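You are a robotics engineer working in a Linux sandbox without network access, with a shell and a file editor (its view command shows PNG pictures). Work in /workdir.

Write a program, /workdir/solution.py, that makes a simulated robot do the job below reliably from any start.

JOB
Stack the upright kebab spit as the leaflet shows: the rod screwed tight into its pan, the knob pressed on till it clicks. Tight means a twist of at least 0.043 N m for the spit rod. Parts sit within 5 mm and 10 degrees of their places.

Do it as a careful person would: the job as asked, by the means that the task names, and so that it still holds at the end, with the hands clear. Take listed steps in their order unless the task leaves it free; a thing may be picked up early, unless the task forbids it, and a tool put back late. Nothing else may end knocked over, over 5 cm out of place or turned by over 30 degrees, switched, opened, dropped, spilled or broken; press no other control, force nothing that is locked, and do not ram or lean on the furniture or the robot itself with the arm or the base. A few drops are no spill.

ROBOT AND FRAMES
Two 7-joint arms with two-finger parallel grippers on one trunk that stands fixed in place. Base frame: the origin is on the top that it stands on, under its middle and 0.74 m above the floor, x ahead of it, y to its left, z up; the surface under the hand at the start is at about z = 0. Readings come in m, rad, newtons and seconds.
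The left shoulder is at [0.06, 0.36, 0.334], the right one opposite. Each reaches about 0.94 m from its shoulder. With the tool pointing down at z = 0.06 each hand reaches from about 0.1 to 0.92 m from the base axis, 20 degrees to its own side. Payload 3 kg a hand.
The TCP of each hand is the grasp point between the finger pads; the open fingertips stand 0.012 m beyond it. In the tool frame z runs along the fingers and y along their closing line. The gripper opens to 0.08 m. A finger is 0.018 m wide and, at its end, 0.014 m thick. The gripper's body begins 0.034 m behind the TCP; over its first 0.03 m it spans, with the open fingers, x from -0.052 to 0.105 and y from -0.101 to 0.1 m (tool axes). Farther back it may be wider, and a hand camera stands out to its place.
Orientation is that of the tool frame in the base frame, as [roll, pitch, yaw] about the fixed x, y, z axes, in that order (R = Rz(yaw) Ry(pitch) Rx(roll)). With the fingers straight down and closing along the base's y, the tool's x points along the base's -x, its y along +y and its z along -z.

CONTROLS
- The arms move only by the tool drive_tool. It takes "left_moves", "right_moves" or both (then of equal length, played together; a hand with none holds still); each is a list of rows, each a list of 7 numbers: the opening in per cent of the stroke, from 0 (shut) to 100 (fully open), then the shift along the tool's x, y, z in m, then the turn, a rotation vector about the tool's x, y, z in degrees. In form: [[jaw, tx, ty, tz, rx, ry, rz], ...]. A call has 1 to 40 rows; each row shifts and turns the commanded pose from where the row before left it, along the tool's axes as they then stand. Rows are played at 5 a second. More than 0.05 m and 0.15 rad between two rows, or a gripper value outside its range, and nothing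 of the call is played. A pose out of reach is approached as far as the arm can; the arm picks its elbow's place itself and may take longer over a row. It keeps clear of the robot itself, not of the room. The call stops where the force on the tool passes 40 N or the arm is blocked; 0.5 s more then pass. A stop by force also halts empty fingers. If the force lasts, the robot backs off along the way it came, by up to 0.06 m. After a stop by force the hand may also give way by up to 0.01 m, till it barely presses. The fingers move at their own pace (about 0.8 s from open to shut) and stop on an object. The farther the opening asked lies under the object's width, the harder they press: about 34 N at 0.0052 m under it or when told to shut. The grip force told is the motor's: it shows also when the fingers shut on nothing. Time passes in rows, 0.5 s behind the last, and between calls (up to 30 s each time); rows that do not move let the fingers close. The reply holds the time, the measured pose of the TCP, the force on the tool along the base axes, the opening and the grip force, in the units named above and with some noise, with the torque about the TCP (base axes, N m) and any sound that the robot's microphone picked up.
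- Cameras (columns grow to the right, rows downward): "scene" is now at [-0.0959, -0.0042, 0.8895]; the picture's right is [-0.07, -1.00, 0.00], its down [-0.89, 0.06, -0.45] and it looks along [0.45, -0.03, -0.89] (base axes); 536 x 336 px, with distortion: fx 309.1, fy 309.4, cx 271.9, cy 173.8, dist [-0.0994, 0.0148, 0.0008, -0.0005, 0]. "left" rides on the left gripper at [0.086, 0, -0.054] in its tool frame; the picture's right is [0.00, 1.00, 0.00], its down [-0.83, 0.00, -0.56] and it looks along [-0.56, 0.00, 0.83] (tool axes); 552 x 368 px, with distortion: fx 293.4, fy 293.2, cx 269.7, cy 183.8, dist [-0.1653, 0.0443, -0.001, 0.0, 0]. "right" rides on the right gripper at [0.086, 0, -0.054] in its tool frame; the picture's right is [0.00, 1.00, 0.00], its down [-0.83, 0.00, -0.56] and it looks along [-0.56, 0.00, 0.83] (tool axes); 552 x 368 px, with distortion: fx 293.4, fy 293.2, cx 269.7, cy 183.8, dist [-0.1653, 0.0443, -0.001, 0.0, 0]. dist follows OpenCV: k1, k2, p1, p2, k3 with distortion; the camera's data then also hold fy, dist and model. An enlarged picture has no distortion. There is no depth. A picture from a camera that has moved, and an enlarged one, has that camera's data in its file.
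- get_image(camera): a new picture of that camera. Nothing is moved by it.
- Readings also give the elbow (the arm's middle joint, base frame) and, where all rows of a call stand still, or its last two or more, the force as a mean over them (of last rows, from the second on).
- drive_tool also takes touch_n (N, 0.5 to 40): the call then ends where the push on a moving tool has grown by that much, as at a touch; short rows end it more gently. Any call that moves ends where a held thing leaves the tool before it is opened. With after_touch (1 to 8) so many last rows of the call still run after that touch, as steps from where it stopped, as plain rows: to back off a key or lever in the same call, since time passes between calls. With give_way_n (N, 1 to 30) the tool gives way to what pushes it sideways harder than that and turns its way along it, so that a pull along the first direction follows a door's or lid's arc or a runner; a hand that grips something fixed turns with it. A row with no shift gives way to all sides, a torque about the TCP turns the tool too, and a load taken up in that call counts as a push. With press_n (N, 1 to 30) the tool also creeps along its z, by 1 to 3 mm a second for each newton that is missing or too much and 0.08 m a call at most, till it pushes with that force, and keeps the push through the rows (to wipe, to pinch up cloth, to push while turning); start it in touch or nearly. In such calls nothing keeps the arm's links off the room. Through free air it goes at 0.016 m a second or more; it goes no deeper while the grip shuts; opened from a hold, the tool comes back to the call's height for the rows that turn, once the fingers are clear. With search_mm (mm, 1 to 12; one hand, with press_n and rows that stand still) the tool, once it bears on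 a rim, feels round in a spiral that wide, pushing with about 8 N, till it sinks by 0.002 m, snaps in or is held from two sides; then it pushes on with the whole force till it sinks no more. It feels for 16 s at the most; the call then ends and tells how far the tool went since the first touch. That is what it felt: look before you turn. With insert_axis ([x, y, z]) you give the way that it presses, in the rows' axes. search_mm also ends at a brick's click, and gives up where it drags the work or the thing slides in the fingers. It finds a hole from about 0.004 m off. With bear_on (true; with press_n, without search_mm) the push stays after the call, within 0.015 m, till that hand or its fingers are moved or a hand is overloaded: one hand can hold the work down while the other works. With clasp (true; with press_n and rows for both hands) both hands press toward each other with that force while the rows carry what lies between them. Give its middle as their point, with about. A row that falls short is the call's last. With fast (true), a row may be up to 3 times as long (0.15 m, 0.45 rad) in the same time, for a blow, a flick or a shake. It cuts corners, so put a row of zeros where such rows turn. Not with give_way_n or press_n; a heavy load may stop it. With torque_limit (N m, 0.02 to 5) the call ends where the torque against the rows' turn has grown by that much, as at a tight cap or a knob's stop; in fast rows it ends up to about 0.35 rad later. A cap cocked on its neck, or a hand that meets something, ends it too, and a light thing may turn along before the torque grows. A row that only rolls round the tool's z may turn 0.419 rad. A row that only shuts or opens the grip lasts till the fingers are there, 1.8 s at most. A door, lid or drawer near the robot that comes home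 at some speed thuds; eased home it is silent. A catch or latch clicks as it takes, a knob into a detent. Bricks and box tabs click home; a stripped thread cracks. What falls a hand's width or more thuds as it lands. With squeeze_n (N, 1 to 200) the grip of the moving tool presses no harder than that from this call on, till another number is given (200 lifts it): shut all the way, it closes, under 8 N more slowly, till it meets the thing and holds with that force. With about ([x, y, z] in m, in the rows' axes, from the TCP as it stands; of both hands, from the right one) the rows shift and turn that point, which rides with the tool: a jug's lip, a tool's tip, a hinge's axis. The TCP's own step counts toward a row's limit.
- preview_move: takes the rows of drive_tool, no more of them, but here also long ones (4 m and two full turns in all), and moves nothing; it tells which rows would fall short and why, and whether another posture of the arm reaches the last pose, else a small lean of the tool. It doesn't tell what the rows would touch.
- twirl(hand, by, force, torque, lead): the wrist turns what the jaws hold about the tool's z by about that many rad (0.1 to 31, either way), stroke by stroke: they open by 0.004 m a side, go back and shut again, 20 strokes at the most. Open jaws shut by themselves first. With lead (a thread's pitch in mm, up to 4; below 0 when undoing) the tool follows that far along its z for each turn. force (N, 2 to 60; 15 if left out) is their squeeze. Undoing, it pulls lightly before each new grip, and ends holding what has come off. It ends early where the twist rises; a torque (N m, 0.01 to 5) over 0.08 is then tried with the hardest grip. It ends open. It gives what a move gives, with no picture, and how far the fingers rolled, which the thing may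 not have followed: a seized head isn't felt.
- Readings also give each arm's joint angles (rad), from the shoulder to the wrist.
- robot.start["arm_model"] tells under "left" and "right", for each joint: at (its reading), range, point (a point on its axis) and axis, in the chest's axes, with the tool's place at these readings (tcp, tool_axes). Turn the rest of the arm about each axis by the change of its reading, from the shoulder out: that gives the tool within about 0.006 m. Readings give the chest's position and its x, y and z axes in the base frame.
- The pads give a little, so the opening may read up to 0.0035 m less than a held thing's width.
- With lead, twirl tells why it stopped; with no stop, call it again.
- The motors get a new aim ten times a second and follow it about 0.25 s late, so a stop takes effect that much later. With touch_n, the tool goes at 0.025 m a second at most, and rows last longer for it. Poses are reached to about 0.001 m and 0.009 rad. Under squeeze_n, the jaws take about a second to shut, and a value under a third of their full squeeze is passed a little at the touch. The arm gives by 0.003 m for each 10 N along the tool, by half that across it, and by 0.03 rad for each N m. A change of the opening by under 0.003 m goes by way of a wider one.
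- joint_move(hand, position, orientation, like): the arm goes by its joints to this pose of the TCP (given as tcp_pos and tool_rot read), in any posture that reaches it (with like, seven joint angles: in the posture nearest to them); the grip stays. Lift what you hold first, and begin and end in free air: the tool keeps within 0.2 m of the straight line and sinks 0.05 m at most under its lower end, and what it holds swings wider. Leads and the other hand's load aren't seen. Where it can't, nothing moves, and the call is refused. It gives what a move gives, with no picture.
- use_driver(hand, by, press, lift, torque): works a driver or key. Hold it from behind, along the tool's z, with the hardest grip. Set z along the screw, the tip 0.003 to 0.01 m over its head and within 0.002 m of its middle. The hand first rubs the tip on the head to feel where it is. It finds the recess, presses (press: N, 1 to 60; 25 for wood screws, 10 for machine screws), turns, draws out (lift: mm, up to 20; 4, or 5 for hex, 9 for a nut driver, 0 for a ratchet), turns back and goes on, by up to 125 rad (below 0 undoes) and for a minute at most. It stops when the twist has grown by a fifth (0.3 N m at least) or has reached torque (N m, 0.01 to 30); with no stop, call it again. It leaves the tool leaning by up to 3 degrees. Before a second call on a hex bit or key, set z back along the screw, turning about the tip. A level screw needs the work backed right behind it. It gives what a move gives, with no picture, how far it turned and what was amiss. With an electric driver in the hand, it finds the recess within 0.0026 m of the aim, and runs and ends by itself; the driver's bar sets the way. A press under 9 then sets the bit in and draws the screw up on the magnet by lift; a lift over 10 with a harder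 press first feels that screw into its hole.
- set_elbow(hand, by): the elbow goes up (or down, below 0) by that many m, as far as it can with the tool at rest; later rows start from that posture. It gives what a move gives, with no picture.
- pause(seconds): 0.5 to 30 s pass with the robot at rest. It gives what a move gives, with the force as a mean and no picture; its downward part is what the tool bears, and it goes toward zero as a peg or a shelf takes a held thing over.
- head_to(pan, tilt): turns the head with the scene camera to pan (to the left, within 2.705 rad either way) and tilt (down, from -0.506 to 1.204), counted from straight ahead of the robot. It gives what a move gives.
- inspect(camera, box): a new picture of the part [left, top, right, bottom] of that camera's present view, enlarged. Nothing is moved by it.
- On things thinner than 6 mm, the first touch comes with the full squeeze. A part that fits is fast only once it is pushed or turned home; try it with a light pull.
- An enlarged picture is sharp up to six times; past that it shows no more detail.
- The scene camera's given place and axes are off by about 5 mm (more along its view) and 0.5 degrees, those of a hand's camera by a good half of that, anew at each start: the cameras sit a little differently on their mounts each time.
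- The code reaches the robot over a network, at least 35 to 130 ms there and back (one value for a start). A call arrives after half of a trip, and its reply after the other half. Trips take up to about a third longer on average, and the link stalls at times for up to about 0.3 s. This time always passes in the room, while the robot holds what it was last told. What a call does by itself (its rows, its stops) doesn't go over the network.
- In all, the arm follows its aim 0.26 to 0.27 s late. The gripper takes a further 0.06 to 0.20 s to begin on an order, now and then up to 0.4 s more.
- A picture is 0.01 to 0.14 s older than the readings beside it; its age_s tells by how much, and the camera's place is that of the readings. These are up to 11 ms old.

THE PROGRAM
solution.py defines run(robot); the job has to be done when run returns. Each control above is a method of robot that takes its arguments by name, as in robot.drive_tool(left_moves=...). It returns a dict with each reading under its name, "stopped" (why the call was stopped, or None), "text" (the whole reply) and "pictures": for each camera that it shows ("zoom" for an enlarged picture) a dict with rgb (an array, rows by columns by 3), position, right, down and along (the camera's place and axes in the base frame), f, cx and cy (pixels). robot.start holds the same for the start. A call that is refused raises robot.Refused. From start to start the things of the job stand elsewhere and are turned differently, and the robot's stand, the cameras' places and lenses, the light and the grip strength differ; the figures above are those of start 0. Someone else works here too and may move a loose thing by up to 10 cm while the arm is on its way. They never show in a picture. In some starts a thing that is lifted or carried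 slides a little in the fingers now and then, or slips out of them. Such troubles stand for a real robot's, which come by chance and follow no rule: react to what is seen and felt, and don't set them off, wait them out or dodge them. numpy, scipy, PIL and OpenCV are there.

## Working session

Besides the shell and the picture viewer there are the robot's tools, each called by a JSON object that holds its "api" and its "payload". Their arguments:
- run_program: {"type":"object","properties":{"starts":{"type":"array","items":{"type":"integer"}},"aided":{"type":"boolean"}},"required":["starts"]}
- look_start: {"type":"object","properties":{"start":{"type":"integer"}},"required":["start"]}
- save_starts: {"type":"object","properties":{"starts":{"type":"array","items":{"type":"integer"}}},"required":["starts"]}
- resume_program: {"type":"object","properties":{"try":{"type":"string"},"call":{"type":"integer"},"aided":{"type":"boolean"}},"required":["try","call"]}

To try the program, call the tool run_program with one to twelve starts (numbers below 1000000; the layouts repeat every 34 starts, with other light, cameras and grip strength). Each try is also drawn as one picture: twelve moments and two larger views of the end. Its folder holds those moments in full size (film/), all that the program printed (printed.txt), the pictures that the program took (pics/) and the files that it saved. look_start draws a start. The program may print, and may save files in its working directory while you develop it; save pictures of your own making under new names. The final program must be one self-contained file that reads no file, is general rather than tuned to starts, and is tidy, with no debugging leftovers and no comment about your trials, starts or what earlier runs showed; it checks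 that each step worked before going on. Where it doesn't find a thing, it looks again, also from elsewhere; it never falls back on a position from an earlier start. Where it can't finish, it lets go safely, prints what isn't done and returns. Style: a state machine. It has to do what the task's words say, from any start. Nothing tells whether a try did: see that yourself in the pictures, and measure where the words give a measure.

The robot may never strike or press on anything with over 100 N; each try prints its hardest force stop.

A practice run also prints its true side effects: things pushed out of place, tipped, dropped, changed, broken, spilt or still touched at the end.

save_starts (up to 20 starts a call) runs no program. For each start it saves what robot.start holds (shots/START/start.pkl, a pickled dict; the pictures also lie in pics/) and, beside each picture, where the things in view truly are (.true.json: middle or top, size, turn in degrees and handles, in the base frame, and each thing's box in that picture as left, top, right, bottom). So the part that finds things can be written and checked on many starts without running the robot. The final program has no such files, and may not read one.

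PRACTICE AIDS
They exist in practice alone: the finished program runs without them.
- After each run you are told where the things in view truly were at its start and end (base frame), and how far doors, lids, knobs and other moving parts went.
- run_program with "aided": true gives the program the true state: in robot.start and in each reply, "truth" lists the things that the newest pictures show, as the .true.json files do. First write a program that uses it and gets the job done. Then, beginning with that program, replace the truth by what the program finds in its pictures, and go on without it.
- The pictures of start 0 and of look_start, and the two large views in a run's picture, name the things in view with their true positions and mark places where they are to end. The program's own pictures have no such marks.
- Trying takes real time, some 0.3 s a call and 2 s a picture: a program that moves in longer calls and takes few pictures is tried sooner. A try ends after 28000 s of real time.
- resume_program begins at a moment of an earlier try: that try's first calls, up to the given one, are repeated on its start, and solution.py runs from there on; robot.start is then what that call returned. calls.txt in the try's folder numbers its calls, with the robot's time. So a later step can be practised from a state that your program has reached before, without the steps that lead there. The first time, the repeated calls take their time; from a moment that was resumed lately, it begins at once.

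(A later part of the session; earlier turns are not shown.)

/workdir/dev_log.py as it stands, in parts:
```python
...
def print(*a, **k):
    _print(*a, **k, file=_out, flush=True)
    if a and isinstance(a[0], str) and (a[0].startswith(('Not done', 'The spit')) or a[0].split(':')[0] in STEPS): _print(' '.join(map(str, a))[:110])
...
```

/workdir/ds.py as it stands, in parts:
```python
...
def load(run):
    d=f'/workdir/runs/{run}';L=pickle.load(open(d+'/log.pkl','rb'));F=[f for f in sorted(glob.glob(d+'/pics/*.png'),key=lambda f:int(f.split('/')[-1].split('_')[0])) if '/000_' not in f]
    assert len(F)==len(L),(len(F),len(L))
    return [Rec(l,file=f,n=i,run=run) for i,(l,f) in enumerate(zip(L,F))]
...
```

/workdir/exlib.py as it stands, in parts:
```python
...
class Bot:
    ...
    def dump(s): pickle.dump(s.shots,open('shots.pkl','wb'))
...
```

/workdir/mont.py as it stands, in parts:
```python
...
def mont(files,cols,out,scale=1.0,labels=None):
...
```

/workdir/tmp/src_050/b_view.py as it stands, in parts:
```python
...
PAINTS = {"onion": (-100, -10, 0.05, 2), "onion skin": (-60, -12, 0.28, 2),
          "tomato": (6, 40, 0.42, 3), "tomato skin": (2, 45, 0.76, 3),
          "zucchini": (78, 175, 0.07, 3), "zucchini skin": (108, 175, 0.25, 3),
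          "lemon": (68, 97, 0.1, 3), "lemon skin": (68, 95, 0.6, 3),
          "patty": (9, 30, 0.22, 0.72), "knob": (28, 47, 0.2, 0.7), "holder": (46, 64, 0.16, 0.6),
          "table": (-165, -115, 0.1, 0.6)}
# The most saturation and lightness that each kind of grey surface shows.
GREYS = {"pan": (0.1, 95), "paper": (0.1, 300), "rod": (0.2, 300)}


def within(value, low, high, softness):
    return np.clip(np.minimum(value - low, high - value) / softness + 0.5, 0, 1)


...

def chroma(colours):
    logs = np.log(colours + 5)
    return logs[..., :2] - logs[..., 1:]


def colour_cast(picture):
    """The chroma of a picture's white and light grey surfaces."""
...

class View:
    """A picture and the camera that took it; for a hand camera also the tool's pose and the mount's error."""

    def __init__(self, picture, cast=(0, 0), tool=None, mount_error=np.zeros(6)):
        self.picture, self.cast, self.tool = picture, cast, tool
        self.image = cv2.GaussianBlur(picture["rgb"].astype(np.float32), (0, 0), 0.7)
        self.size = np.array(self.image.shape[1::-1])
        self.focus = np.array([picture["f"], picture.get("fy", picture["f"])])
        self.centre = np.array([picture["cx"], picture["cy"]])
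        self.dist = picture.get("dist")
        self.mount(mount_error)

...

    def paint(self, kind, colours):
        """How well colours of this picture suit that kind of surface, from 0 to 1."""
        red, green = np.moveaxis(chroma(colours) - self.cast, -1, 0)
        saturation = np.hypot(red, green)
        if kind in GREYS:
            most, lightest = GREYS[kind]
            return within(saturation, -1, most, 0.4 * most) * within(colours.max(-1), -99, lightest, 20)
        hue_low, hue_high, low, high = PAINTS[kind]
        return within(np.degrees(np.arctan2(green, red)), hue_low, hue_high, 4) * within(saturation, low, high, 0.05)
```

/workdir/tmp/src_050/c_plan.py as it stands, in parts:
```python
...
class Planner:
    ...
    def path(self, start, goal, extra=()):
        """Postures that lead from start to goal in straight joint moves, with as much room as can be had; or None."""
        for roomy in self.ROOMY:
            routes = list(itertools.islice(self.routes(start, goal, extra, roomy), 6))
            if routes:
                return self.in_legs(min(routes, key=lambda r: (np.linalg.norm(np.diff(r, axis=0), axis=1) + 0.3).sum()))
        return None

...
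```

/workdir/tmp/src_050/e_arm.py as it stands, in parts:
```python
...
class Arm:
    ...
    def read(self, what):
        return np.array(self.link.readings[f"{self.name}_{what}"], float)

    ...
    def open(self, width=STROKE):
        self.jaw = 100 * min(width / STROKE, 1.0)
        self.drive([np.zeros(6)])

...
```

```bash
cd /workdir && cat src/c_plan.py; ls shots | wc -l; ls shots/1020 shots/1020/pics; cat t67.py
```

```text
# ---------------------------------------------------------------- arms and room

UPPER_ARM = np.array([0.0825, 0.0, 0.316])
FOREARM = np.array([-0.0825, 0.0, 0.384])
WRIST_TO_TCP = np.array([-0.088, 0.0, 0.207])
REST = np.array([0.0, -0.55, 0.0, 1.5, 0.0, 1.3, 0.0])
STROKE = 0.08
FINGERTIP = 0.012
PALM = 0.034
COLUMN = 0.107

# Balls (x, y, z, radius) that cover each link, from the foot to the hand, in the link's own frame.
LINK_BALLS = [
    [(-0.09, 0, -0.28, 0.085), (-0.01, 0, -0.27, 0.08)],
    [(0, -0.074, 0, 0.056), (0, -0.03, 0, 0.058), (0, -0.03, -0.065, 0.058), (0, 0, -0.12, 0.058),
     (0, 0, -0.18, 0.058)],
    [(0, 0.03, 0, 0.058), (0, 0.074, 0, 0.056), (0, 0.03, 0.065, 0.058), (0, 0, 0.12, 0.058), (0, 0, 0.17, 0.058)],
    [(0, 0, 0.215, 0.058), (0.02, 0.015, 0.26, 0.058), (0.0825, 0.06, 0.316, 0.054), (0.0825, 0.02, 0.316, 0.056)],
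    [(0, -0.02, 0, 0.056), (0, -0.06, 0, 0.054), (-0.06, -0.015, 0.055, 0.058), (-0.0825, 0, 0.1, 0.058),
     (-0.0825, 0, 0.159, 0.056)],
    [(0, 0.04, -0.18, 0.048), (0, 0.075, -0.125, 0.04), (0, 0.088, -0.065, 0.04), (0, 0.035, 0, 0.054),
     (0, 0.08, 0, 0.052)],
    [(0, -0.01, 0, 0.05), (-0.088, 0, -0.035, 0.048), (-0.088, 0, 0.015, 0.048), (-0.04, 0, -0.02, 0.05)],
    [(0, 0, -0.135, 0.047), (0.088, 0, -0.064, 0.025), (0.055, 0, -0.09, 0.022), (-0.032, 0, -0.064, 0.022)]
    + [(0, y, z, r) for y in (-0.078, -0.04, 0, 0.04, 0.078) for z, r in ((-0.058, 0.025), (-0.088, 0.031))],
]
FLANGE_BALLS = [(0, y, -0.125, 0.03) for y in (-0.06, 0.06)]
FINGER_BALLS = [(0, y, z, 0.014) for y in (-0.047, 0, 0.047) for z in (0, -0.022)]
# Balls that cover the head's mast: its foot, the plate above that, the head and the pole.
MAST_BALLS = np.array([(0, 0, 0.022, 0.056), (0.059, -0.011, 0.099, 0.021), (0.059, 0.011, 0.099, 0.021),
                       (0.03, 0, 0.099, 0.03), (-0.055, 0, 0.105, 0.045), (-0.12, 0, 0.9, 0.11)]
                      + [(-0.13 * s, 0, 0.09 + 0.72 * s, 0.036) for s in np.linspace(0, 1, 15)])


class Chain:
    """Kinematics of one arm. Every method takes arrays of postures."""

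    def __init__(self, model, chest):
        self.signs = np.where(np.arange(7) % 2, 1.0, np.sign(model["axis"][0][2]))
        self.shoulder = np.add(chest, model["point"][0])
        self.low, self.high = np.array(model["range"]).T

    def frames(self, q):
        q = np.asarray(q, float) * self.signs
        rots = [np.broadcast_to(np.eye(3), q.shape[:-1] + (3, 3))]
        for i, axis in enumerate("zyzyzyz"):
            rots.append(rots[-1] @ turn(axis, q[..., i]))
        elbow = self.shoulder + rots[3] @ UPPER_ARM
        wrist = elbow + rots[4] @ FOREARM
        shoulder = np.broadcast_to(self.shoulder, elbow.shape)
        return [shoulder] * 4 + [elbow, wrist, wrist, wrist + rots[6] @ WRIST_TO_TCP], rots

    def pose(self, q):
        origins, rots = self.frames(q)
        return origins[7], rots[7]

    def balls(self, q, extra=()):
        """Centres, radii and link numbers of the arm's balls; the extra ones ride on the tool as link 8."""
        origins, rots = self.frames(q)
        groups = [np.reshape(g, (-1, 4)) for g in LINK_BALLS + [FLANGE_BALLS + list(extra)]]
        centres = [o[..., None, :] + g[:, :3] @ transposed(r)
                   for o, r, g in zip(origins + origins[7:], rots + rots[7:], groups)]
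        links = np.repeat(np.arange(9), [len(g) for g in groups])
        return np.concatenate(centres, -2), np.concatenate(groups)[:, 3], links

    def solve(self, position, rotation, q7, branch):
        """Postures for tool poses, given the last joint and one of four branches; NaN where there is none."""
        q7 = q7 * self.signs[6]
        r6 = rotation @ turn("z", -q7)
        wrist = position - self.shoulder - r6 @ WRIST_TO_TCP
        a, b = np.linalg.norm(UPPER_ARM), np.linalg.norm(FOREARM)
        straight = math.atan2(UPPER_ARM[0], UPPER_ARM[2]) - math.atan2(FOREARM[0], FOREARM[2])
        with np.errstate(invalid="ignore"):
            q4 = straight + np.arccos(((wrist ** 2).sum(-1) - a * a - b * b) / (2 * a * b))
            v4 = -(turn("y", -q4) @ UPPER_ARM + FOREARM)
            v6 = -apply(transposed(r6), wrist)
            q5 = np.arcsin(-v6[..., 1] / v4[..., 0])
        q5 = np.where(branch % 2, np.sign(q5) * np.pi - q5, q5)
        q6 = np.arctan2(v4[..., 0] * np.cos(q5), v4[..., 2]) - np.arctan2(v6[..., 0], v6[..., 2])
        q6 = (q6 + 1.5) % (2 * np.pi) - 1.5
        r3 = r6 @ turn("y", -q6) @ turn("z", -q5) @ turn("y", -q4)
        sign = np.where(branch // 2, -1.0, 1.0)
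        q1 = np.arctan2(sign * r3[..., 1, 2], sign * r3[..., 0, 2])
        q2 = sign * np.arccos(np.clip(r3[..., 2, 2], -1, 1))
        q3 = np.arctan2(sign * r3[..., 2, 1], -sign * r3[..., 2, 0])
        return np.stack(np.broadcast_arrays(q1, q2, q3, q4, q5, q6, q7), -1) * self.signs

    def slack(self, q):
        """How far the joints are from their ends and the elbow from being stretched."""
        return np.nan_to_num(np.minimum(np.minimum(q - self.low, self.high - q).min(-1), (q[..., 3] - 0.6) / 2), nan=-1)

    def nearest(self, position, rotation, q):
        """The posture for a tool pose that lies nearest to q, or None."""
        q7 = q[6] + np.linspace(-0.6, 0.6, 81)
        options = self.solve(position, rotation, q7[:, None], np.arange(4)).reshape(-1, 7)
        options = options[self.slack(options) > 0.04]
        if not len(options):
            return None
        return options[np.argmin(np.linalg.norm(options - q, axis=1) + 0.02 / self.slack(options))]


def ball_gap(centres, radii, other_centres, other_radii):
    """The least distance between two sets of balls."""
    squares = ((centres ** 2).sum(-1)[..., None] + (other_centres ** 2).sum(-1)[..., None, :]
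               - 2 * centres @ transposed(other_centres))
    return (np.sqrt(np.maximum(squares, 0)) - radii[:, None] - other_radii).min((-1, -2))


class Room:
    """What the arms have to keep clear of. The defaults are the narrowest room, for use before the survey."""
    SILL = 0.03
    LEAFLET_DEPTH, LEAFLET_HEIGHT = 0.2, 0.27
    LEAFLET_FACE = unit(np.array([-0.265, 0.0, 0.14]))

    def __init__(self, side_wall=0.52, back_wall=0.7, leaflet_front=0.47, leaflet_sides=(-0.3, 0.4)):
        self.side_wall, self.back_wall = side_wall, back_wall
        self.leaflet_front, self.leaflet_sides = leaflet_front, leaflet_sides

    def to_leaflet(self, x, y, z):
        ahead = x - self.leaflet_front
        return np.max([ahead * self.LEAFLET_FACE[0] + z * self.LEAFLET_FACE[2], z - self.LEAFLET_HEIGHT,
                       self.leaflet_sides[0] - y, y - self.leaflet_sides[1], ahead - self.LEAFLET_DEPTH], 0)

    def hides(self, eye, points):
        """Which points lie in or behind the leaflet or a wall."""
        rays = points + np.linspace(0, 0.3, 7)[:, None, None, None] * unit(eye - points)
        return ((self.to_leaflet(*np.moveaxis(rays, -1, 0)).min(0) < 0.004)
                | (points[..., 0] > self.back_wall) | (points[..., 1] > self.side_wall))

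    def gap(self, centres, radii, links, posts):
        """The least distance from the arm's balls to the walls, the leaflet, the table and the posts on it."""
        x, y, z = np.moveaxis(centres, -1, 0)
        sill = self.SILL * np.clip((z + radii - 0.1) / 0.05, 0, 1) * np.clip((0.32 - z + radii) / 0.05, 0, 1)
        gaps = [self.side_wall - sill - y, self.back_wall - sill - x, self.to_leaflet(x, y, z),
                z - np.where(links >= 7, 0.014, 0.06)]
        for px, py, radius, top in posts:
            gaps.append(np.hypot(np.maximum(np.hypot(x - px, y - py) - radius, 0), np.maximum(z - top, 0)))
        return np.where(links >= 3, np.min(gaps, 0) - radii, np.inf).min(-1)


class Planner:
    """Chooses postures and paths for one arm among upright posts (x, y, radius, top) and the other arm's balls."""
    TIGHT, ROOMY = 0.006, (0.03, 0.018, 0.01)

    def __init__(self, chain, room, posts, other_balls):
        self.chain, self.room, self.posts = chain, room, posts
        self.fixed = (np.concatenate([other_balls[0], MAST_BALLS[:, :3]]),
                      np.concatenate([other_balls[1], MAST_BALLS[:, 3]]))
        self.random = np.random.default_rng(0)

    def gap(self, centres, radii, links):
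        """The least distance from balls of this arm to the room, the mast, the other arm and both arms' columns."""
        moving = links >= 2
        gaps = [self.room.gap(centres, radii, links, self.posts),
                ball_gap(centres[..., moving, :], radii[moving], *self.fixed) - 0.012]
        for side, first_link in ((1, 5), (-1, 3)):
            offset = centres - self.chain.shoulder * [1, side, 1]
            to_column = np.hypot(np.hypot(offset[..., 0], offset[..., 1]), np.maximum(offset[..., 2] + 0.03, 0))
            gaps.append((to_column - radii - COLUMN)[..., (links >= first_link) & (links < 8)].min(-1))
        return np.min(gaps, 0)

    def clearance(self, q, extra=()):
        centres, radii, links = self.chain.balls(q, extra)
        gap = self.gap(centres, radii, links)
        for outer, inner in ((links >= 6, links <= 2), (links == 5, links <= 1), (links >= 7, np.isin(links, (3, 4)))):
            own = ball_gap(centres[..., outer, :], radii[outer], centres[..., inner, :], radii[inner])
            gap = np.minimum(gap, 2 * (own - 0.012))
        return gap

    def postures(self, positions, rotations, costs, near, extra=(), pull=0.25):
        """Yields (cost, pose number, posture) for the tool poses given, the best first, one posture for each pose."""
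        hand = np.array(LINK_BALLS[7] + FLANGE_BALLS + list(extra))
        links = np.where(np.arange(len(hand)) < len(LINK_BALLS[7]), 7, 8)
        room = self.gap(positions[:, None] + hand[:, :3] @ transposed(rotations), hand[:, 3], links)
        number = np.flatnonzero((room > self.TIGHT) & np.isfinite(costs))
        q7 = np.arange(self.chain.low[6] + 0.1, self.chain.high[6] - 0.1, 0.1)
        q = self.chain.solve(positions[number, None, None], rotations[number, None, None], q7[:, None], np.arange(4))
        number, q = np.repeat(number, 4 * len(q7)), q.reshape(-1, 7)
        usable = self.chain.slack(q) > 0.06
        q, number = q[usable], number[usable]
        cost = (costs[number] + 0.1 / self.chain.slack(q) + 0.35 * q[:, 4] ** 2 + 0.2 * q[:, 2] ** 2
                + pull * np.linalg.norm(q - near, axis=1))
        order = np.argsort(cost + 0.02 / np.minimum(room[number], 0.06))
        seen = set()
        for first in range(0, len(order), 1000):
            batch = order[first:first + 1000]
            gap = self.clearance(q[batch], extra)
            batch, gap = batch[gap > self.TIGHT], gap[gap > self.TIGHT]
            total = cost[batch] + 0.02 / np.minimum(gap, 0.06)
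            for i in np.argsort(total):
                if number[batch[i]] not in seen:
                    seen.add(number[batch[i]])
                    yield total[i], number[batch[i]], q[batch[i]]

    def follow(self, q, shift, extra=()):
        """The posture that a straight shift of the tool leads to from q, or None if the way is not clear."""
        position, rotation = self.chain.pose(q)
        steps = math.ceil(np.linalg.norm(shift) / 0.015)
        for i in range(1, steps + 1):
            after = self.chain.nearest(position + shift * i / steps, rotation, q)
            if after is None or np.abs(after - q).max() > 0.3 or self.clearance(after, extra) < self.TIGHT:
                return None
            q = after
        return q

    def path(self, start, goal, extra=()):
        """Postures that lead from start to goal in straight joint moves, with as much room as can be had; or None."""
        for roomy in self.ROOMY:
            routes = list(itertools.islice(self.routes(start, goal, extra, roomy), 6))
            if routes:
                return self.in_legs(min(routes, key=lambda r: (np.linalg.norm(np.diff(r, axis=0), axis=1) + 0.3).sum()))
        return None

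    def routes(self, start, goal, extra, roomy):
        """Yields routes that keep that much room, except near their ends. Grows a tree from either end."""
        ends = np.array([start, goal])
        end_gaps = self.clearance(ends, extra) - 0.004

        def advance(a, b):
            q = np.linspace(a, b, 2 + int(np.abs(b - a).max() / 0.04))
            needed = (end_gaps + 0.03 * np.linalg.norm(q[:, None] - ends, axis=-1)).min(-1)
            blocked = np.flatnonzero(self.clearance(q, extra) < np.minimum(needed, roomy))
            return q[blocked[0] * 2 // 3] if len(blocked) else b

        def grow(tree, aim):
            route = min(tree, key=lambda r: np.abs(r[-1] - aim).sum())
            tree.append(route + [advance(route[-1], aim)])
            return tree[-1]

        def shortened(route):
            if len(route) < 3:
                return route
            far = next(k for k in range(len(route) - 1, 0, -1) if k == 1 or advance(route[0], route[k]) is route[k])
            return route[:1] + shortened(route[far:])

        if advance(start, goal) is goal:
            yield [start, goal]
            return
        trees = [[start]], [[goal]]
        for i in range(900):
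            aim = self.random.dirichlet([1, 1, 0.5]) @ [start, goal, REST]
            aim = np.clip(aim + self.random.normal(0, 0.2 + i / 900, 7), self.chain.low + 0.1, self.chain.high - 0.1)
            aim[3] = max(aim[3], 0.8)
            one = grow(trees[i % 2], aim)
            other = grow(trees[1 - i % 2], one[-1])
            if other[-1] is one[-1]:
                yield shortened((one + other[-2::-1])[::-1 if i % 2 else 1])

    def in_legs(self, route):
        """Cuts a route into legs along which the tool stays near a straight line."""
        legs = []
        for a, b in zip(route, route[1:]):
            places = self.chain.pose(np.linspace(a, b, 9))[0]
            bow = np.linalg.norm(places - np.linspace(places[0], places[-1], 9), axis=1).max()
            sink = min(places[0, 2], places[-1, 2]) - places[:, 2].min()
            split = bow > 0.08 or sink > 0.02 or np.abs(b - a).max() > 2.0
            legs += self.in_legs([a, (a + b) / 2, b]) if split else [b]
        return legs
192
shots/1020:
pics
start.pkl

shots/1020/pics:
000_left.json
000_left.png
000_left.true.json
000_right.json
000_right.png
000_right.true.json
000_scene.json
000_scene.png
000_scene.true.json
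exec(open('ds.py').read())
run='050_start131'
for c in ('scene','left','right'): print(c,cast(run,c))
L=load(run)
ex=[r for r in L if r.state in('examine','carry') and r.step>0]
print([(r.n,r.cam,r.state,r.kind) for r in ex])
fs=[f'runs/{run}/pics/000_{c}.png' for c in ('scene','left','right')]+[ex[0].file,ex[1].file]+[r.file for r in ex[-4:]]
mont(fs,3,'tmp/m.png',.9,[f[-14:] for f in fs])
```

```bash
cd /workdir && cat mont.py && cat > t68.py <<'EOF'
exec(open('ds.py').read())
import os
S=sorted(int(d) for d in os.listdir('shots') if d.isdigit())
rows=[]
for n in S:
    st=pickle.load(open(f'shots/{n}/start.pkl','rb'))
    r=[n]
    for c in ('scene','left','right'):
        p=st['pictures'][c]; rgb=p['rgb'].astype(np.float32)
        r+= [*colour_cast(p), np.median(rgb), (rgb.max(-1)>=254).mean()]
    rows.append(r)
R=np.array(rows); np.save('tmp/casts.npy',R)
for i,c in enumerate(('scene','left','right')):
    A=R[:,1+4*i:5+4*i]
    print(c); print(np.percentile(A,[0,2,10,50,90,98,100],axis=0))
    print('zero',R[(A[:,:2]==0).all(1),0])
fs=[f'shots/{n}/pics/000_left.png' for n in S[32:32+48]]
mont(fs,8,'tmp/m.png',.36,[str(n) for n in S[32:80]])
EOF
python3 t68.py
```

```text
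import sys,cv2,numpy as np
def mont(files,cols,out,scale=1.0,labels=None):
    ims=[cv2.imread(f) if isinstance(f,str) else f for f in files]
    ims=[cv2.resize(i,None,fx=scale,fy=scale,interpolation=cv2.INTER_CUBIC if scale>1 else cv2.INTER_AREA) if scale!=1 else i.copy() for i in ims]
    h=max(i.shape[0] for i in ims);w=max(i.shape[1] for i in ims)
    rows=(len(ims)+cols-1)//cols
    M=np.zeros((rows*h,cols*w,3),np.uint8)
    for k,i in enumerate(ims):
        if labels: cv2.putText(i,str(labels[k]),(4,16),0,0.55,(0,255,255),2)
        M[k//cols*h:k//cols*h+i.shape[0],k%cols*w:k%cols*w+i.shape[1]]=i
    cv2.imwrite(out,M)
if __name__=='__main__':
    fs=sys.argv[4:]
    mont(fs,int(sys.argv[2]),sys.argv[1],float(sys.argv[3]),[f.split('/')[-1][:-4] for f in fs])
scene
[[ -0.0513  -0.0623  54.       0.    ]
 [ -0.0322  -0.0445  64.28     0.    ]
 [ -0.0123  -0.0136  73.       0.    ]
 [  0.0328   0.0172  90.       0.016 ]
 [  0.0684   0.0664 105.9      0.0687]
 [  0.0934   0.0912 118.       0.0942]
 [  0.1449   0.1086 139.       0.1588]]
zero []
left
[[ -0.0592  -0.0522  55.       0.    ]
 [ -0.0232  -0.0192  57.       0.    ]
 [  0.       0.0087  64.       0.    ]
 [  0.0419   0.0585  82.       0.    ]
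 [  0.0887   0.1023 100.9      0.0027]
 [  0.1092   0.1281 114.54     0.0181]
 [  0.1252   0.1495 126.       0.0278]]
zero []
right
[[ -0.0448  -0.0479  61.       0.    ]
 [ -0.0306  -0.0092  67.       0.    ]
 [  0.0085   0.0254  79.       0.    ]
 [  0.0491   0.066  105.       0.    ]
 [  0.092    0.1092 130.       0.    ]
 [  0.1133   0.1378 148.       0.007 ]
 [  0.1722   0.1677 159.       0.0113]]
zero []
```

View /workdir/tmp/m.png

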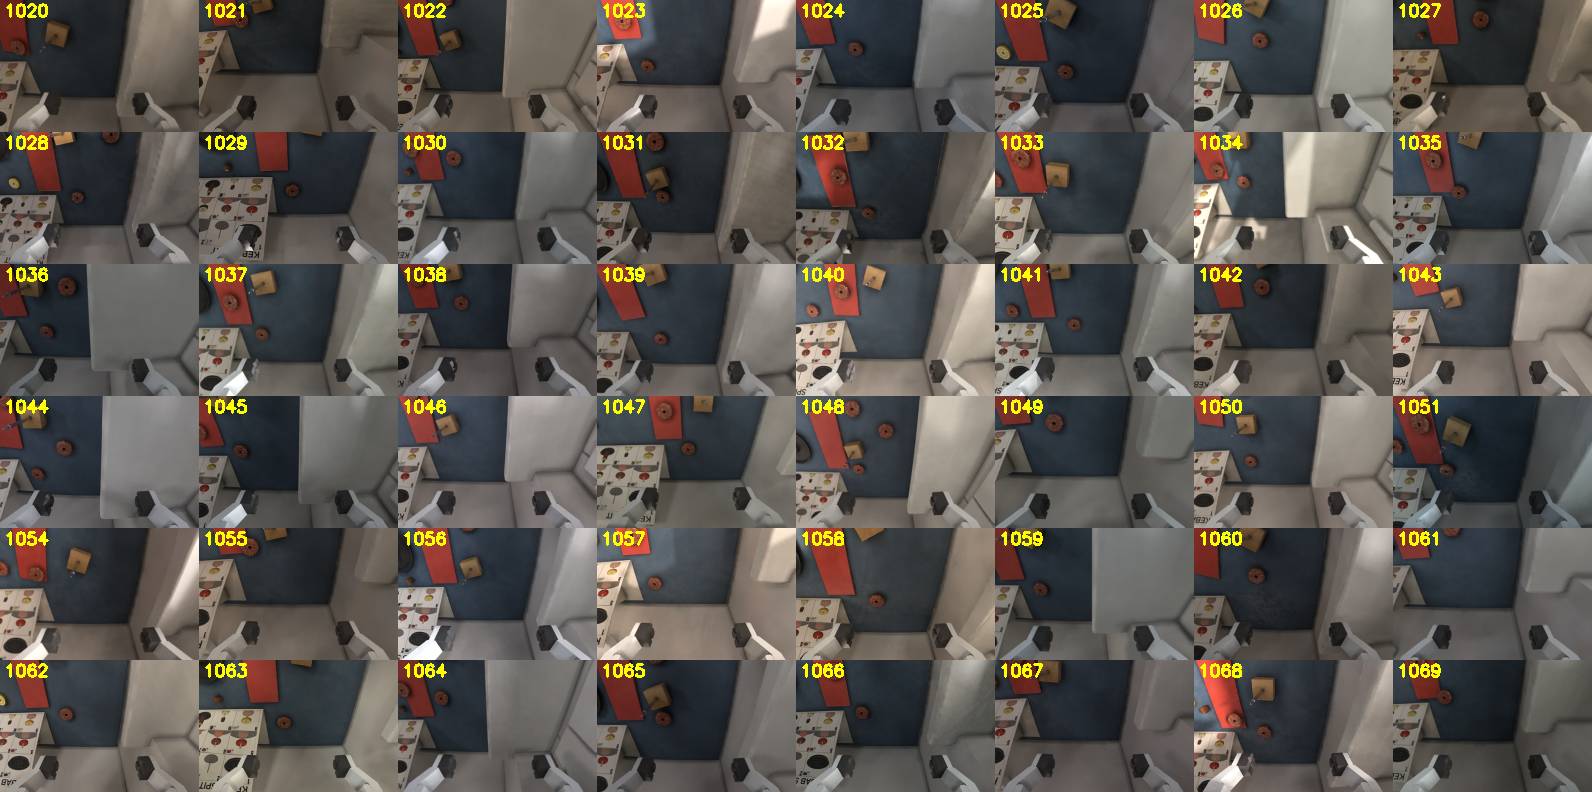

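```bash
cd /workdir && cat > t69.py <<'EOF'
exec(open('ds.py').read())
import os
def cast2(picture):
    colours = picture["rgb"].reshape(-1, 3).astype(np.float32)
    tints = chroma(colours[(colours.min(1) > np.median(colours)) & (colours.max(1) < 250)])
    cast = np.median(tints, 0)
    for _ in range(3):
        cast = np.median(tints[np.linalg.norm(tints - cast, axis=1) < 0.15], 0)
    return cast
S=sorted(int(d) for d in os.listdir('shots') if d.isdigit())
files={n:f'shots/{n}/pics' for n in S}
for r in sorted(glob.glob('runs/*/pics/000_left.png')):
    n=int(r.split('/')[1].split('start')[1]); files.setdefault(n,os.path.dirname(r))
print(len(files))
out={}
for c in ('scene','left','right'):
    rows=[]
    for n,d in files.items():
        rgb=cv2.imread(f'{d}/000_{c}.png')[...,::-1]; p=dict(rgb=rgb)
        j=json.load(open(f'{d}/000_{c}.json'))
        col=cv2.GaussianBlur(rgb.astype(np.float32),(0,0),1.5).reshape(-1,3); t=chroma(col)
        c1,c2=colour_cast(p),cast2(p)
        tab=t[(np.linalg.norm(t-c2-(-.26,-.23),axis=1)<.2)]
        rows.append([n,*c1,*c2,*(np.median(tab,0) if len(tab)>500 else (np.nan,np.nan)),len(tab)/len(t)])
    R=np.array(rows); out[c]=R
    d=np.linalg.norm(R[:,1:3]-R[:,3:5],axis=1)
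    print(c,'diff pct',np.percentile(d,[50,90,98,100]))
    for k in np.argsort(-d)[:7]: print('   ',R[k])
    for nm,C in (('old',R[:,1:3]),('new',R[:,3:5])):
        e=R[:,5:7]-C; print('  table-cast',nm,np.nanmedian(e,0),np.nanstd(e,0),np.nanmin(e,0),np.nanmax(e,0))
pickle.dump((files,out),open('tmp/casts.pkl','wb'))
EOF
python3 t69.py
```

```text
274
scene diff pct [0.0002 0.001  0.0034 0.0656]
    [1141.        0.1449    0.0493    0.1899    0.097     0.0263   -0.0507    0.2586]
    [74.      0.085   0.0926  0.0888  0.0962 -0.0643 -0.0365  0.1936]
    [83.     -0.0351 -0.0292 -0.0377 -0.0325 -0.2401 -0.229   0.2606]
    [136.       0.0669   0.0404   0.0695   0.0437  -0.0824  -0.0893   0.1983]
    [1159.        0.0962    0.0772    0.0993    0.0793   -0.066    -0.064     0.1835]
    [1131.        0.087     0.0625    0.0891    0.0652   -0.0642   -0.0717    0.2397]
    [1112.        0.0782    0.0796    0.08      0.0822   -0.0846   -0.0587    0.211 ]
  table-cast old [-0.171  -0.1474] [0.0112 0.0131] [-0.205  -0.1998] [-0.1187 -0.0999]
  table-cast new [-0.1712 -0.1478] [0.0106 0.0127] [-0.2024 -0.1965] [-0.1439 -0.1221]
left diff pct [0.     0.0004 0.0073 0.6732]
    [131.       0.       0.      -0.6071  -0.2907  -0.9187  -0.4997   0.31  ]
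    [144.      -0.0538   0.0441  -0.0922   0.0176  -0.2586  -0.1462   0.2724]
    [1146.        0.1223    0.1335    0.1335    0.1663   -0.0294   -0.0053    0.2826]
    [73.      0.1189  0.1349  0.1274  0.1542 -0.0433 -0.0168  0.2835]
    [1102.        0.1136    0.1275    0.1189    0.1411   -0.0382   -0.0293    0.241 ]
    [1051.       -0.0473    0.       -0.052    -0.0072   -0.2573   -0.1837    0.3489]
    [1139.       -0.0592    0.0421   -0.0612    0.0368   -0.2589   -0.1304    0.2907]
  table-cast old [-0.1756 -0.1689] [0.0462 0.0216] [-0.9187 -0.4997] [-0.1509 -0.1386]
  table-cast new [-0.1758 -0.1689] [0.0136 0.008 ] [-0.3116 -0.209 ] [-0.1509 -0.1397]
right diff pct [0.     0.0003 0.0013 0.0751]
    [1140.        0.1722    0.0928    0.2172    0.1529    0.0673   -0.0099    0.2216]
    [37.      0.1208  0.1206  0.1384  0.1314 -0.0617 -0.0715  0.09  ]
    [30.      0.1192  0.1427  0.1248  0.1469 -0.0375 -0.0173  0.0871]
    [1183.        0.0882    0.1677    0.09      0.1719   -0.0821   -0.0031    0.1317]
    [112.      -0.0354  -0.0088  -0.0367  -0.01    -0.2361  -0.1996   0.2059]
    [1181.       -0.0438   -0.0479   -0.0447   -0.0488   -0.2392   -0.2362    0.3412]
    [1021.        0.0953    0.1168    0.0961    0.1178   -0.0782   -0.0574    0.1909]
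  table-cast old [-0.1815 -0.1811] [0.0143 0.013 ] [-0.221  -0.2188] [-0.1049 -0.1026]
  table-cast new [-0.1815 -0.1811] [0.0137 0.0121] [-0.221  -0.2188] [-0.1275 -0.1385]
```

```bash
cd /workdir && cat > t70.py <<'EOF'
exec(open('ds.py').read())
files,out=pickle.load(open('tmp/casts.pkl','rb'))
def gains(rgb,off):
    colours = rgb.reshape(-1, 3).astype(np.float32)
    light = np.log(colours[(colours.min(1) > np.median(colours)) & (colours.max(1) < 250)]+off)
    tints = light-light.mean(1,keepdims=True)
    cast = np.median(tints, 0)
    for _ in range(3):
        cast = np.median(tints[np.linalg.norm(tints - cast, axis=1) < 0.12], 0)
    return np.exp(-cast)
for c in ('scene','left','right'):
  ims={n:cv2.imread(f'{d}/000_{c}.png')[::2,::2,::-1] for n,d in files.items()}
  for off in (0.5,5,14,25):
    rows=[]
    for n,rgb in ims.items():
        g=gains(rgb,off); im=(rgb+np.float32(off))*g-off
        t=chroma(np.maximum(cv2.GaussianBlur(im.astype(np.float32),(0,0),1),0).reshape(-1,3))
        tab=t[(np.linalg.norm(t-(-.26,-.23),axis=1)<.2)]
        rows.append([n,*np.median(tab,0),*g])
    R=np.array(rows)
    print(c,off,np.median(R[:,1:3],0),R[:,1:3].std(0),R[:,1:3].min(0),R[:,1:3].max(0),R[R[:,0]==131][0,1:])
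rgb=cv2.imread(files[131]+'/000_left.png')[...,::-1]; g=gains(rgb,14)
L=load('050_start131'); fs=[files[131]+'/000_left.png']+[r.file for r in L if r.cam=='left'][4:30:5]
ims=[cv2.imread(f) for f in fs[:4]]
mont(ims+[np.clip((i+14.)*g[::-1]-14,0,255).astype(np.uint8) for i in ims],4,'tmp/m.png',.7)
EOF
python3 t70.py
```

```text
scene 0.5 [-0.1694 -0.1484] [0.0114 0.0124] [-0.2028 -0.1955] [-0.1419 -0.1206] [-0.1599 -0.1434  0.9521  0.998   1.0506]
scene 5 [-0.1707 -0.1488] [0.0109 0.0121] [-0.2008 -0.195 ] [-0.1428 -0.1223] [-0.1617 -0.1445  0.9534  0.9981  1.049 ]
scene 14 [-0.1734 -0.1496] [0.0105 0.0117] [-0.1999 -0.1941] [-0.1447 -0.1257] [-0.165  -0.1464  0.9561  0.9982  1.046 ]
scene 25 [-0.1755 -0.1507] [0.0109 0.0114] [-0.2048 -0.193 ] [-0.147  -0.1268] [-0.1688 -0.1486  0.959   0.9984  1.0429]
left 0.5 [-0.1733 -0.167 ] [0.0163 0.0082] [-0.3743 -0.2124] [-0.1496 -0.1343] [-0.3743 -0.2124  1.6818  0.8966  0.6643]
left 5 [-0.1761 -0.1689] [0.0133 0.0077] [-0.3128 -0.2069] [-0.152  -0.1404] [-0.3128 -0.2069  1.6517  0.9017  0.6728]
left 14 [-0.1815 -0.1727] [0.0109 0.0077] [-0.2105 -0.1944] [-0.1565 -0.1451] [-0.1991 -0.1921  1.5991  0.9104  0.6883]
left 25 [-0.1857 -0.176 ] [0.0137 0.0089] [-0.2225 -0.1997] [-0.1007 -0.1462] [-0.1007 -0.1748  1.5446  0.9196  0.7054]
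right 0.5 [nan nan] [nan nan] [nan nan] [nan nan] [-0.1627 -0.1694  0.9176  0.9998  1.0902]
right 5 [nan nan] [nan nan] [nan nan] [nan nan] [-0.1665 -0.1717  0.9198  0.9998  1.0876]
right 14 [nan nan] [nan nan] [nan nan] [nan nan] [-0.1738 -0.176   0.9238  1.      1.0827]
right 25 [nan nan] [nan nan] [nan nan] [nan nan] [-0.1818 -0.1807  0.9281  1.0001  1.0774]
numpy/_core/fromnumeric.py:3860: RuntimeWarning: Mean of empty slice.
  return _methods._mean(a, axis=axis, dtype=dtype,
numpy/_core/_methods.py:136: RuntimeWarning: invalid value encountered in divide
  ret = um.true_divide(
```

View /workdir/tmp/m.png

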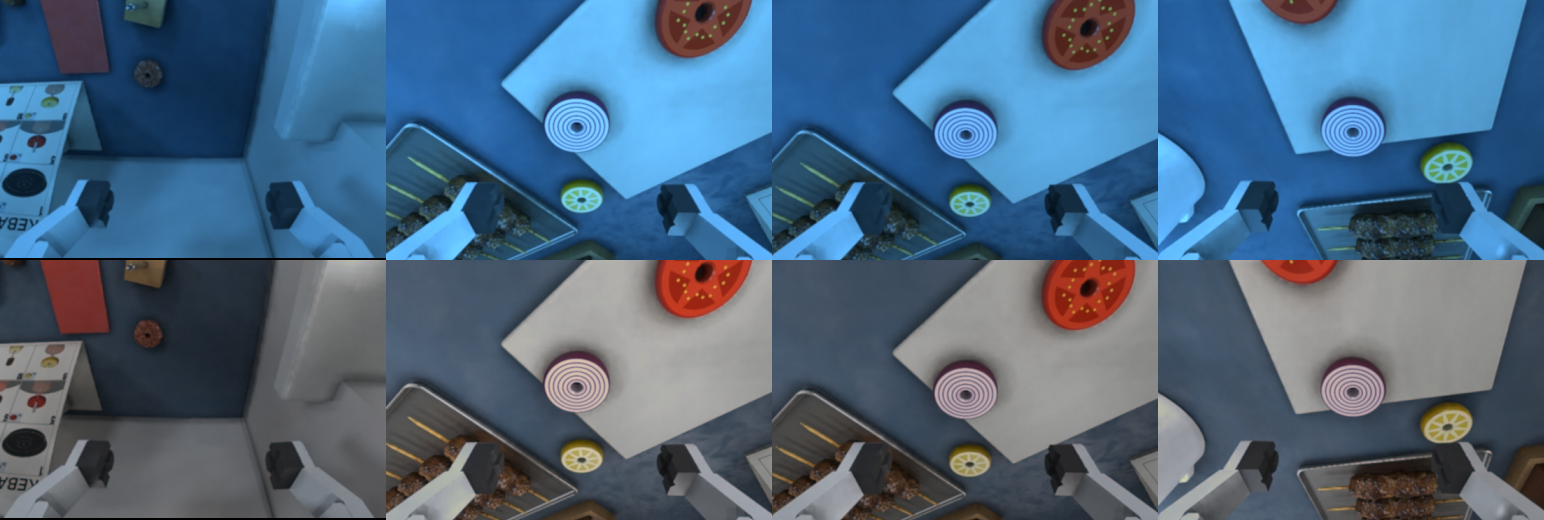

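```bash
cd /workdir && python3 - <<'EOF'
import re
p='src/b_view.py'; s=open(p).read()
a=s.index('def chroma(colours):'); b=s.index('class View:')
s=s[:a]+'''def white_balance(picture):
    """The gains that turn a picture's light surfaces, which are mostly white or grey, neutral."""
    colours = picture["rgb"].reshape(-1, 3).astype(np.float32)
    logs = np.log(colours[(colours.min(1) > np.median(colours)) & (colours.max(1) < 250)] + SRGB_OFFSET)
    tints = logs - logs.mean(1, keepdims=True)
    cast = np.median(tints, 0)
    for _ in range(3):
        cast = np.median(tints[np.linalg.norm(tints - cast, axis=1) < 0.12], 0)
    return np.exp(-cast)


'''+s[b:]
s=s.replace('''"rod": (0.2, 300)}
''','''"rod": (0.2, 300)}
SRGB_OFFSET = 14
''')
s=s.replace('''    def __init__(self, picture, cast=(0, 0), tool=None, mount_error=np.zeros(6)):
        self.picture, self.cast, self.tool = picture, cast, tool
        self.image = cv2.GaussianBlur(picture["rgb"].astype(np.float32), (0, 0), 0.7)
''','''    def __init__(self, picture, gains, tool=None, mount_error=np.zeros(6)):
        self.picture, self.gains, self.tool = picture, gains, tool
        balanced = np.maximum((picture["rgb"].astype(np.float32) + SRGB_OFFSET) * gains - SRGB_OFFSET, 0)
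        self.image = cv2.GaussianBlur(balanced, (0, 0), 0.7)
''')
a=s.index('    def paint(self, kind, colours):')
s=s[:a].rstrip('\n')+'\n'
s=s.replace('''def white_balance(picture):''','''def paint(kind, colours):
    """How well white-balanced colours suit that kind of surface, from 0 to 1."""
    red, green = np.moveaxis(-np.diff(np.log(colours + 5)), -1, 0)
    saturation = np.hypot(red, green)
    if kind in GREYS:
        most, lightest = GREYS[kind]
        return within(saturation, -1, most, 0.4 * most) * within(colours.max(-1), -99, lightest, 20)
    hue_low, hue_high, low, high = PAINTS[kind]
    return within(np.degrees(np.arctan2(green, red)), hue_low, hue_high, 4) * within(saturation, low, high, 0.05)


def white_balance(picture):''')
open(p,'w').write(s)
EOF
grep -n "paint(\|cast" src/[c-f]*.py dev_log.py offjob.py
```

```text
src/c_plan.py:47:        rots = [np.broadcast_to(np.eye(3), q.shape[:-1] + (3, 3))]
src/c_plan.py:52:        shoulder = np.broadcast_to(self.shoulder, elbow.shape)
src/c_plan.py:88:        return np.stack(np.broadcast_arrays(q1, q2, q3, q4, q5, q6, q7), -1) * self.signs
src/d_see.py:35:    def paint(self, kind):
src/d_see.py:36:        return (self.view.paint(kind, self.colours) * self.seen).astype(np.float32)
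src/d_see.py:42:        return cv2.filter2D(self.paint(kind), -1, ring / ring.sum(), borderType=cv2.BORDER_CONSTANT)
src/d_see.py:62:        grey, steel = cv2.blur(self.colours.min(-1).astype(np.float32), (2, 2)), self.paint("rod")
src/d_see.py:81:    table = cv2.blur(plan.paint("table"), (3, 3))
src/d_see.py:89:    score = cv2.filter2D(plan.paint("paper") - table, -1, pattern)
src/d_shape.py:70:            paint = uniform_filter1d(np.max([view.paint(kind, colours) for kind in surfaces], 0), 2 * window + 1, 1)
src/d_shape.py:237:            support *= 1 - view.paint("patty", view.sample(view.project(part.place(face)))).mean()
src/e_arm.py:28:        self.lens = View(picture, colour_cast(picture), self.pose)
src/e_arm.py:92:            return View(picture, self.lens.cast, self.pose, self.mount_error)
src/e_arm.py:99:        return View(picture, self.lens.cast, self.pose, self.mount_error)
src/f_job.py:48:        self.scene_cast = colour_cast(robot.start["pictures"]["scene"])
src/f_job.py:133:            table = [view.paint("table", view.sample(p)) * view.inside(p) for view, p in zip(self.views, pixels)]
src/f_job.py:406:        whole = View(self.link.call("get_image", camera="scene")["pictures"]["scene"], self.scene_cast)
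src/f_job.py:407:        tiles = [View(self.link.call("inspect", camera="scene", box=box)["pictures"]["zoom"], self.scene_cast)
```

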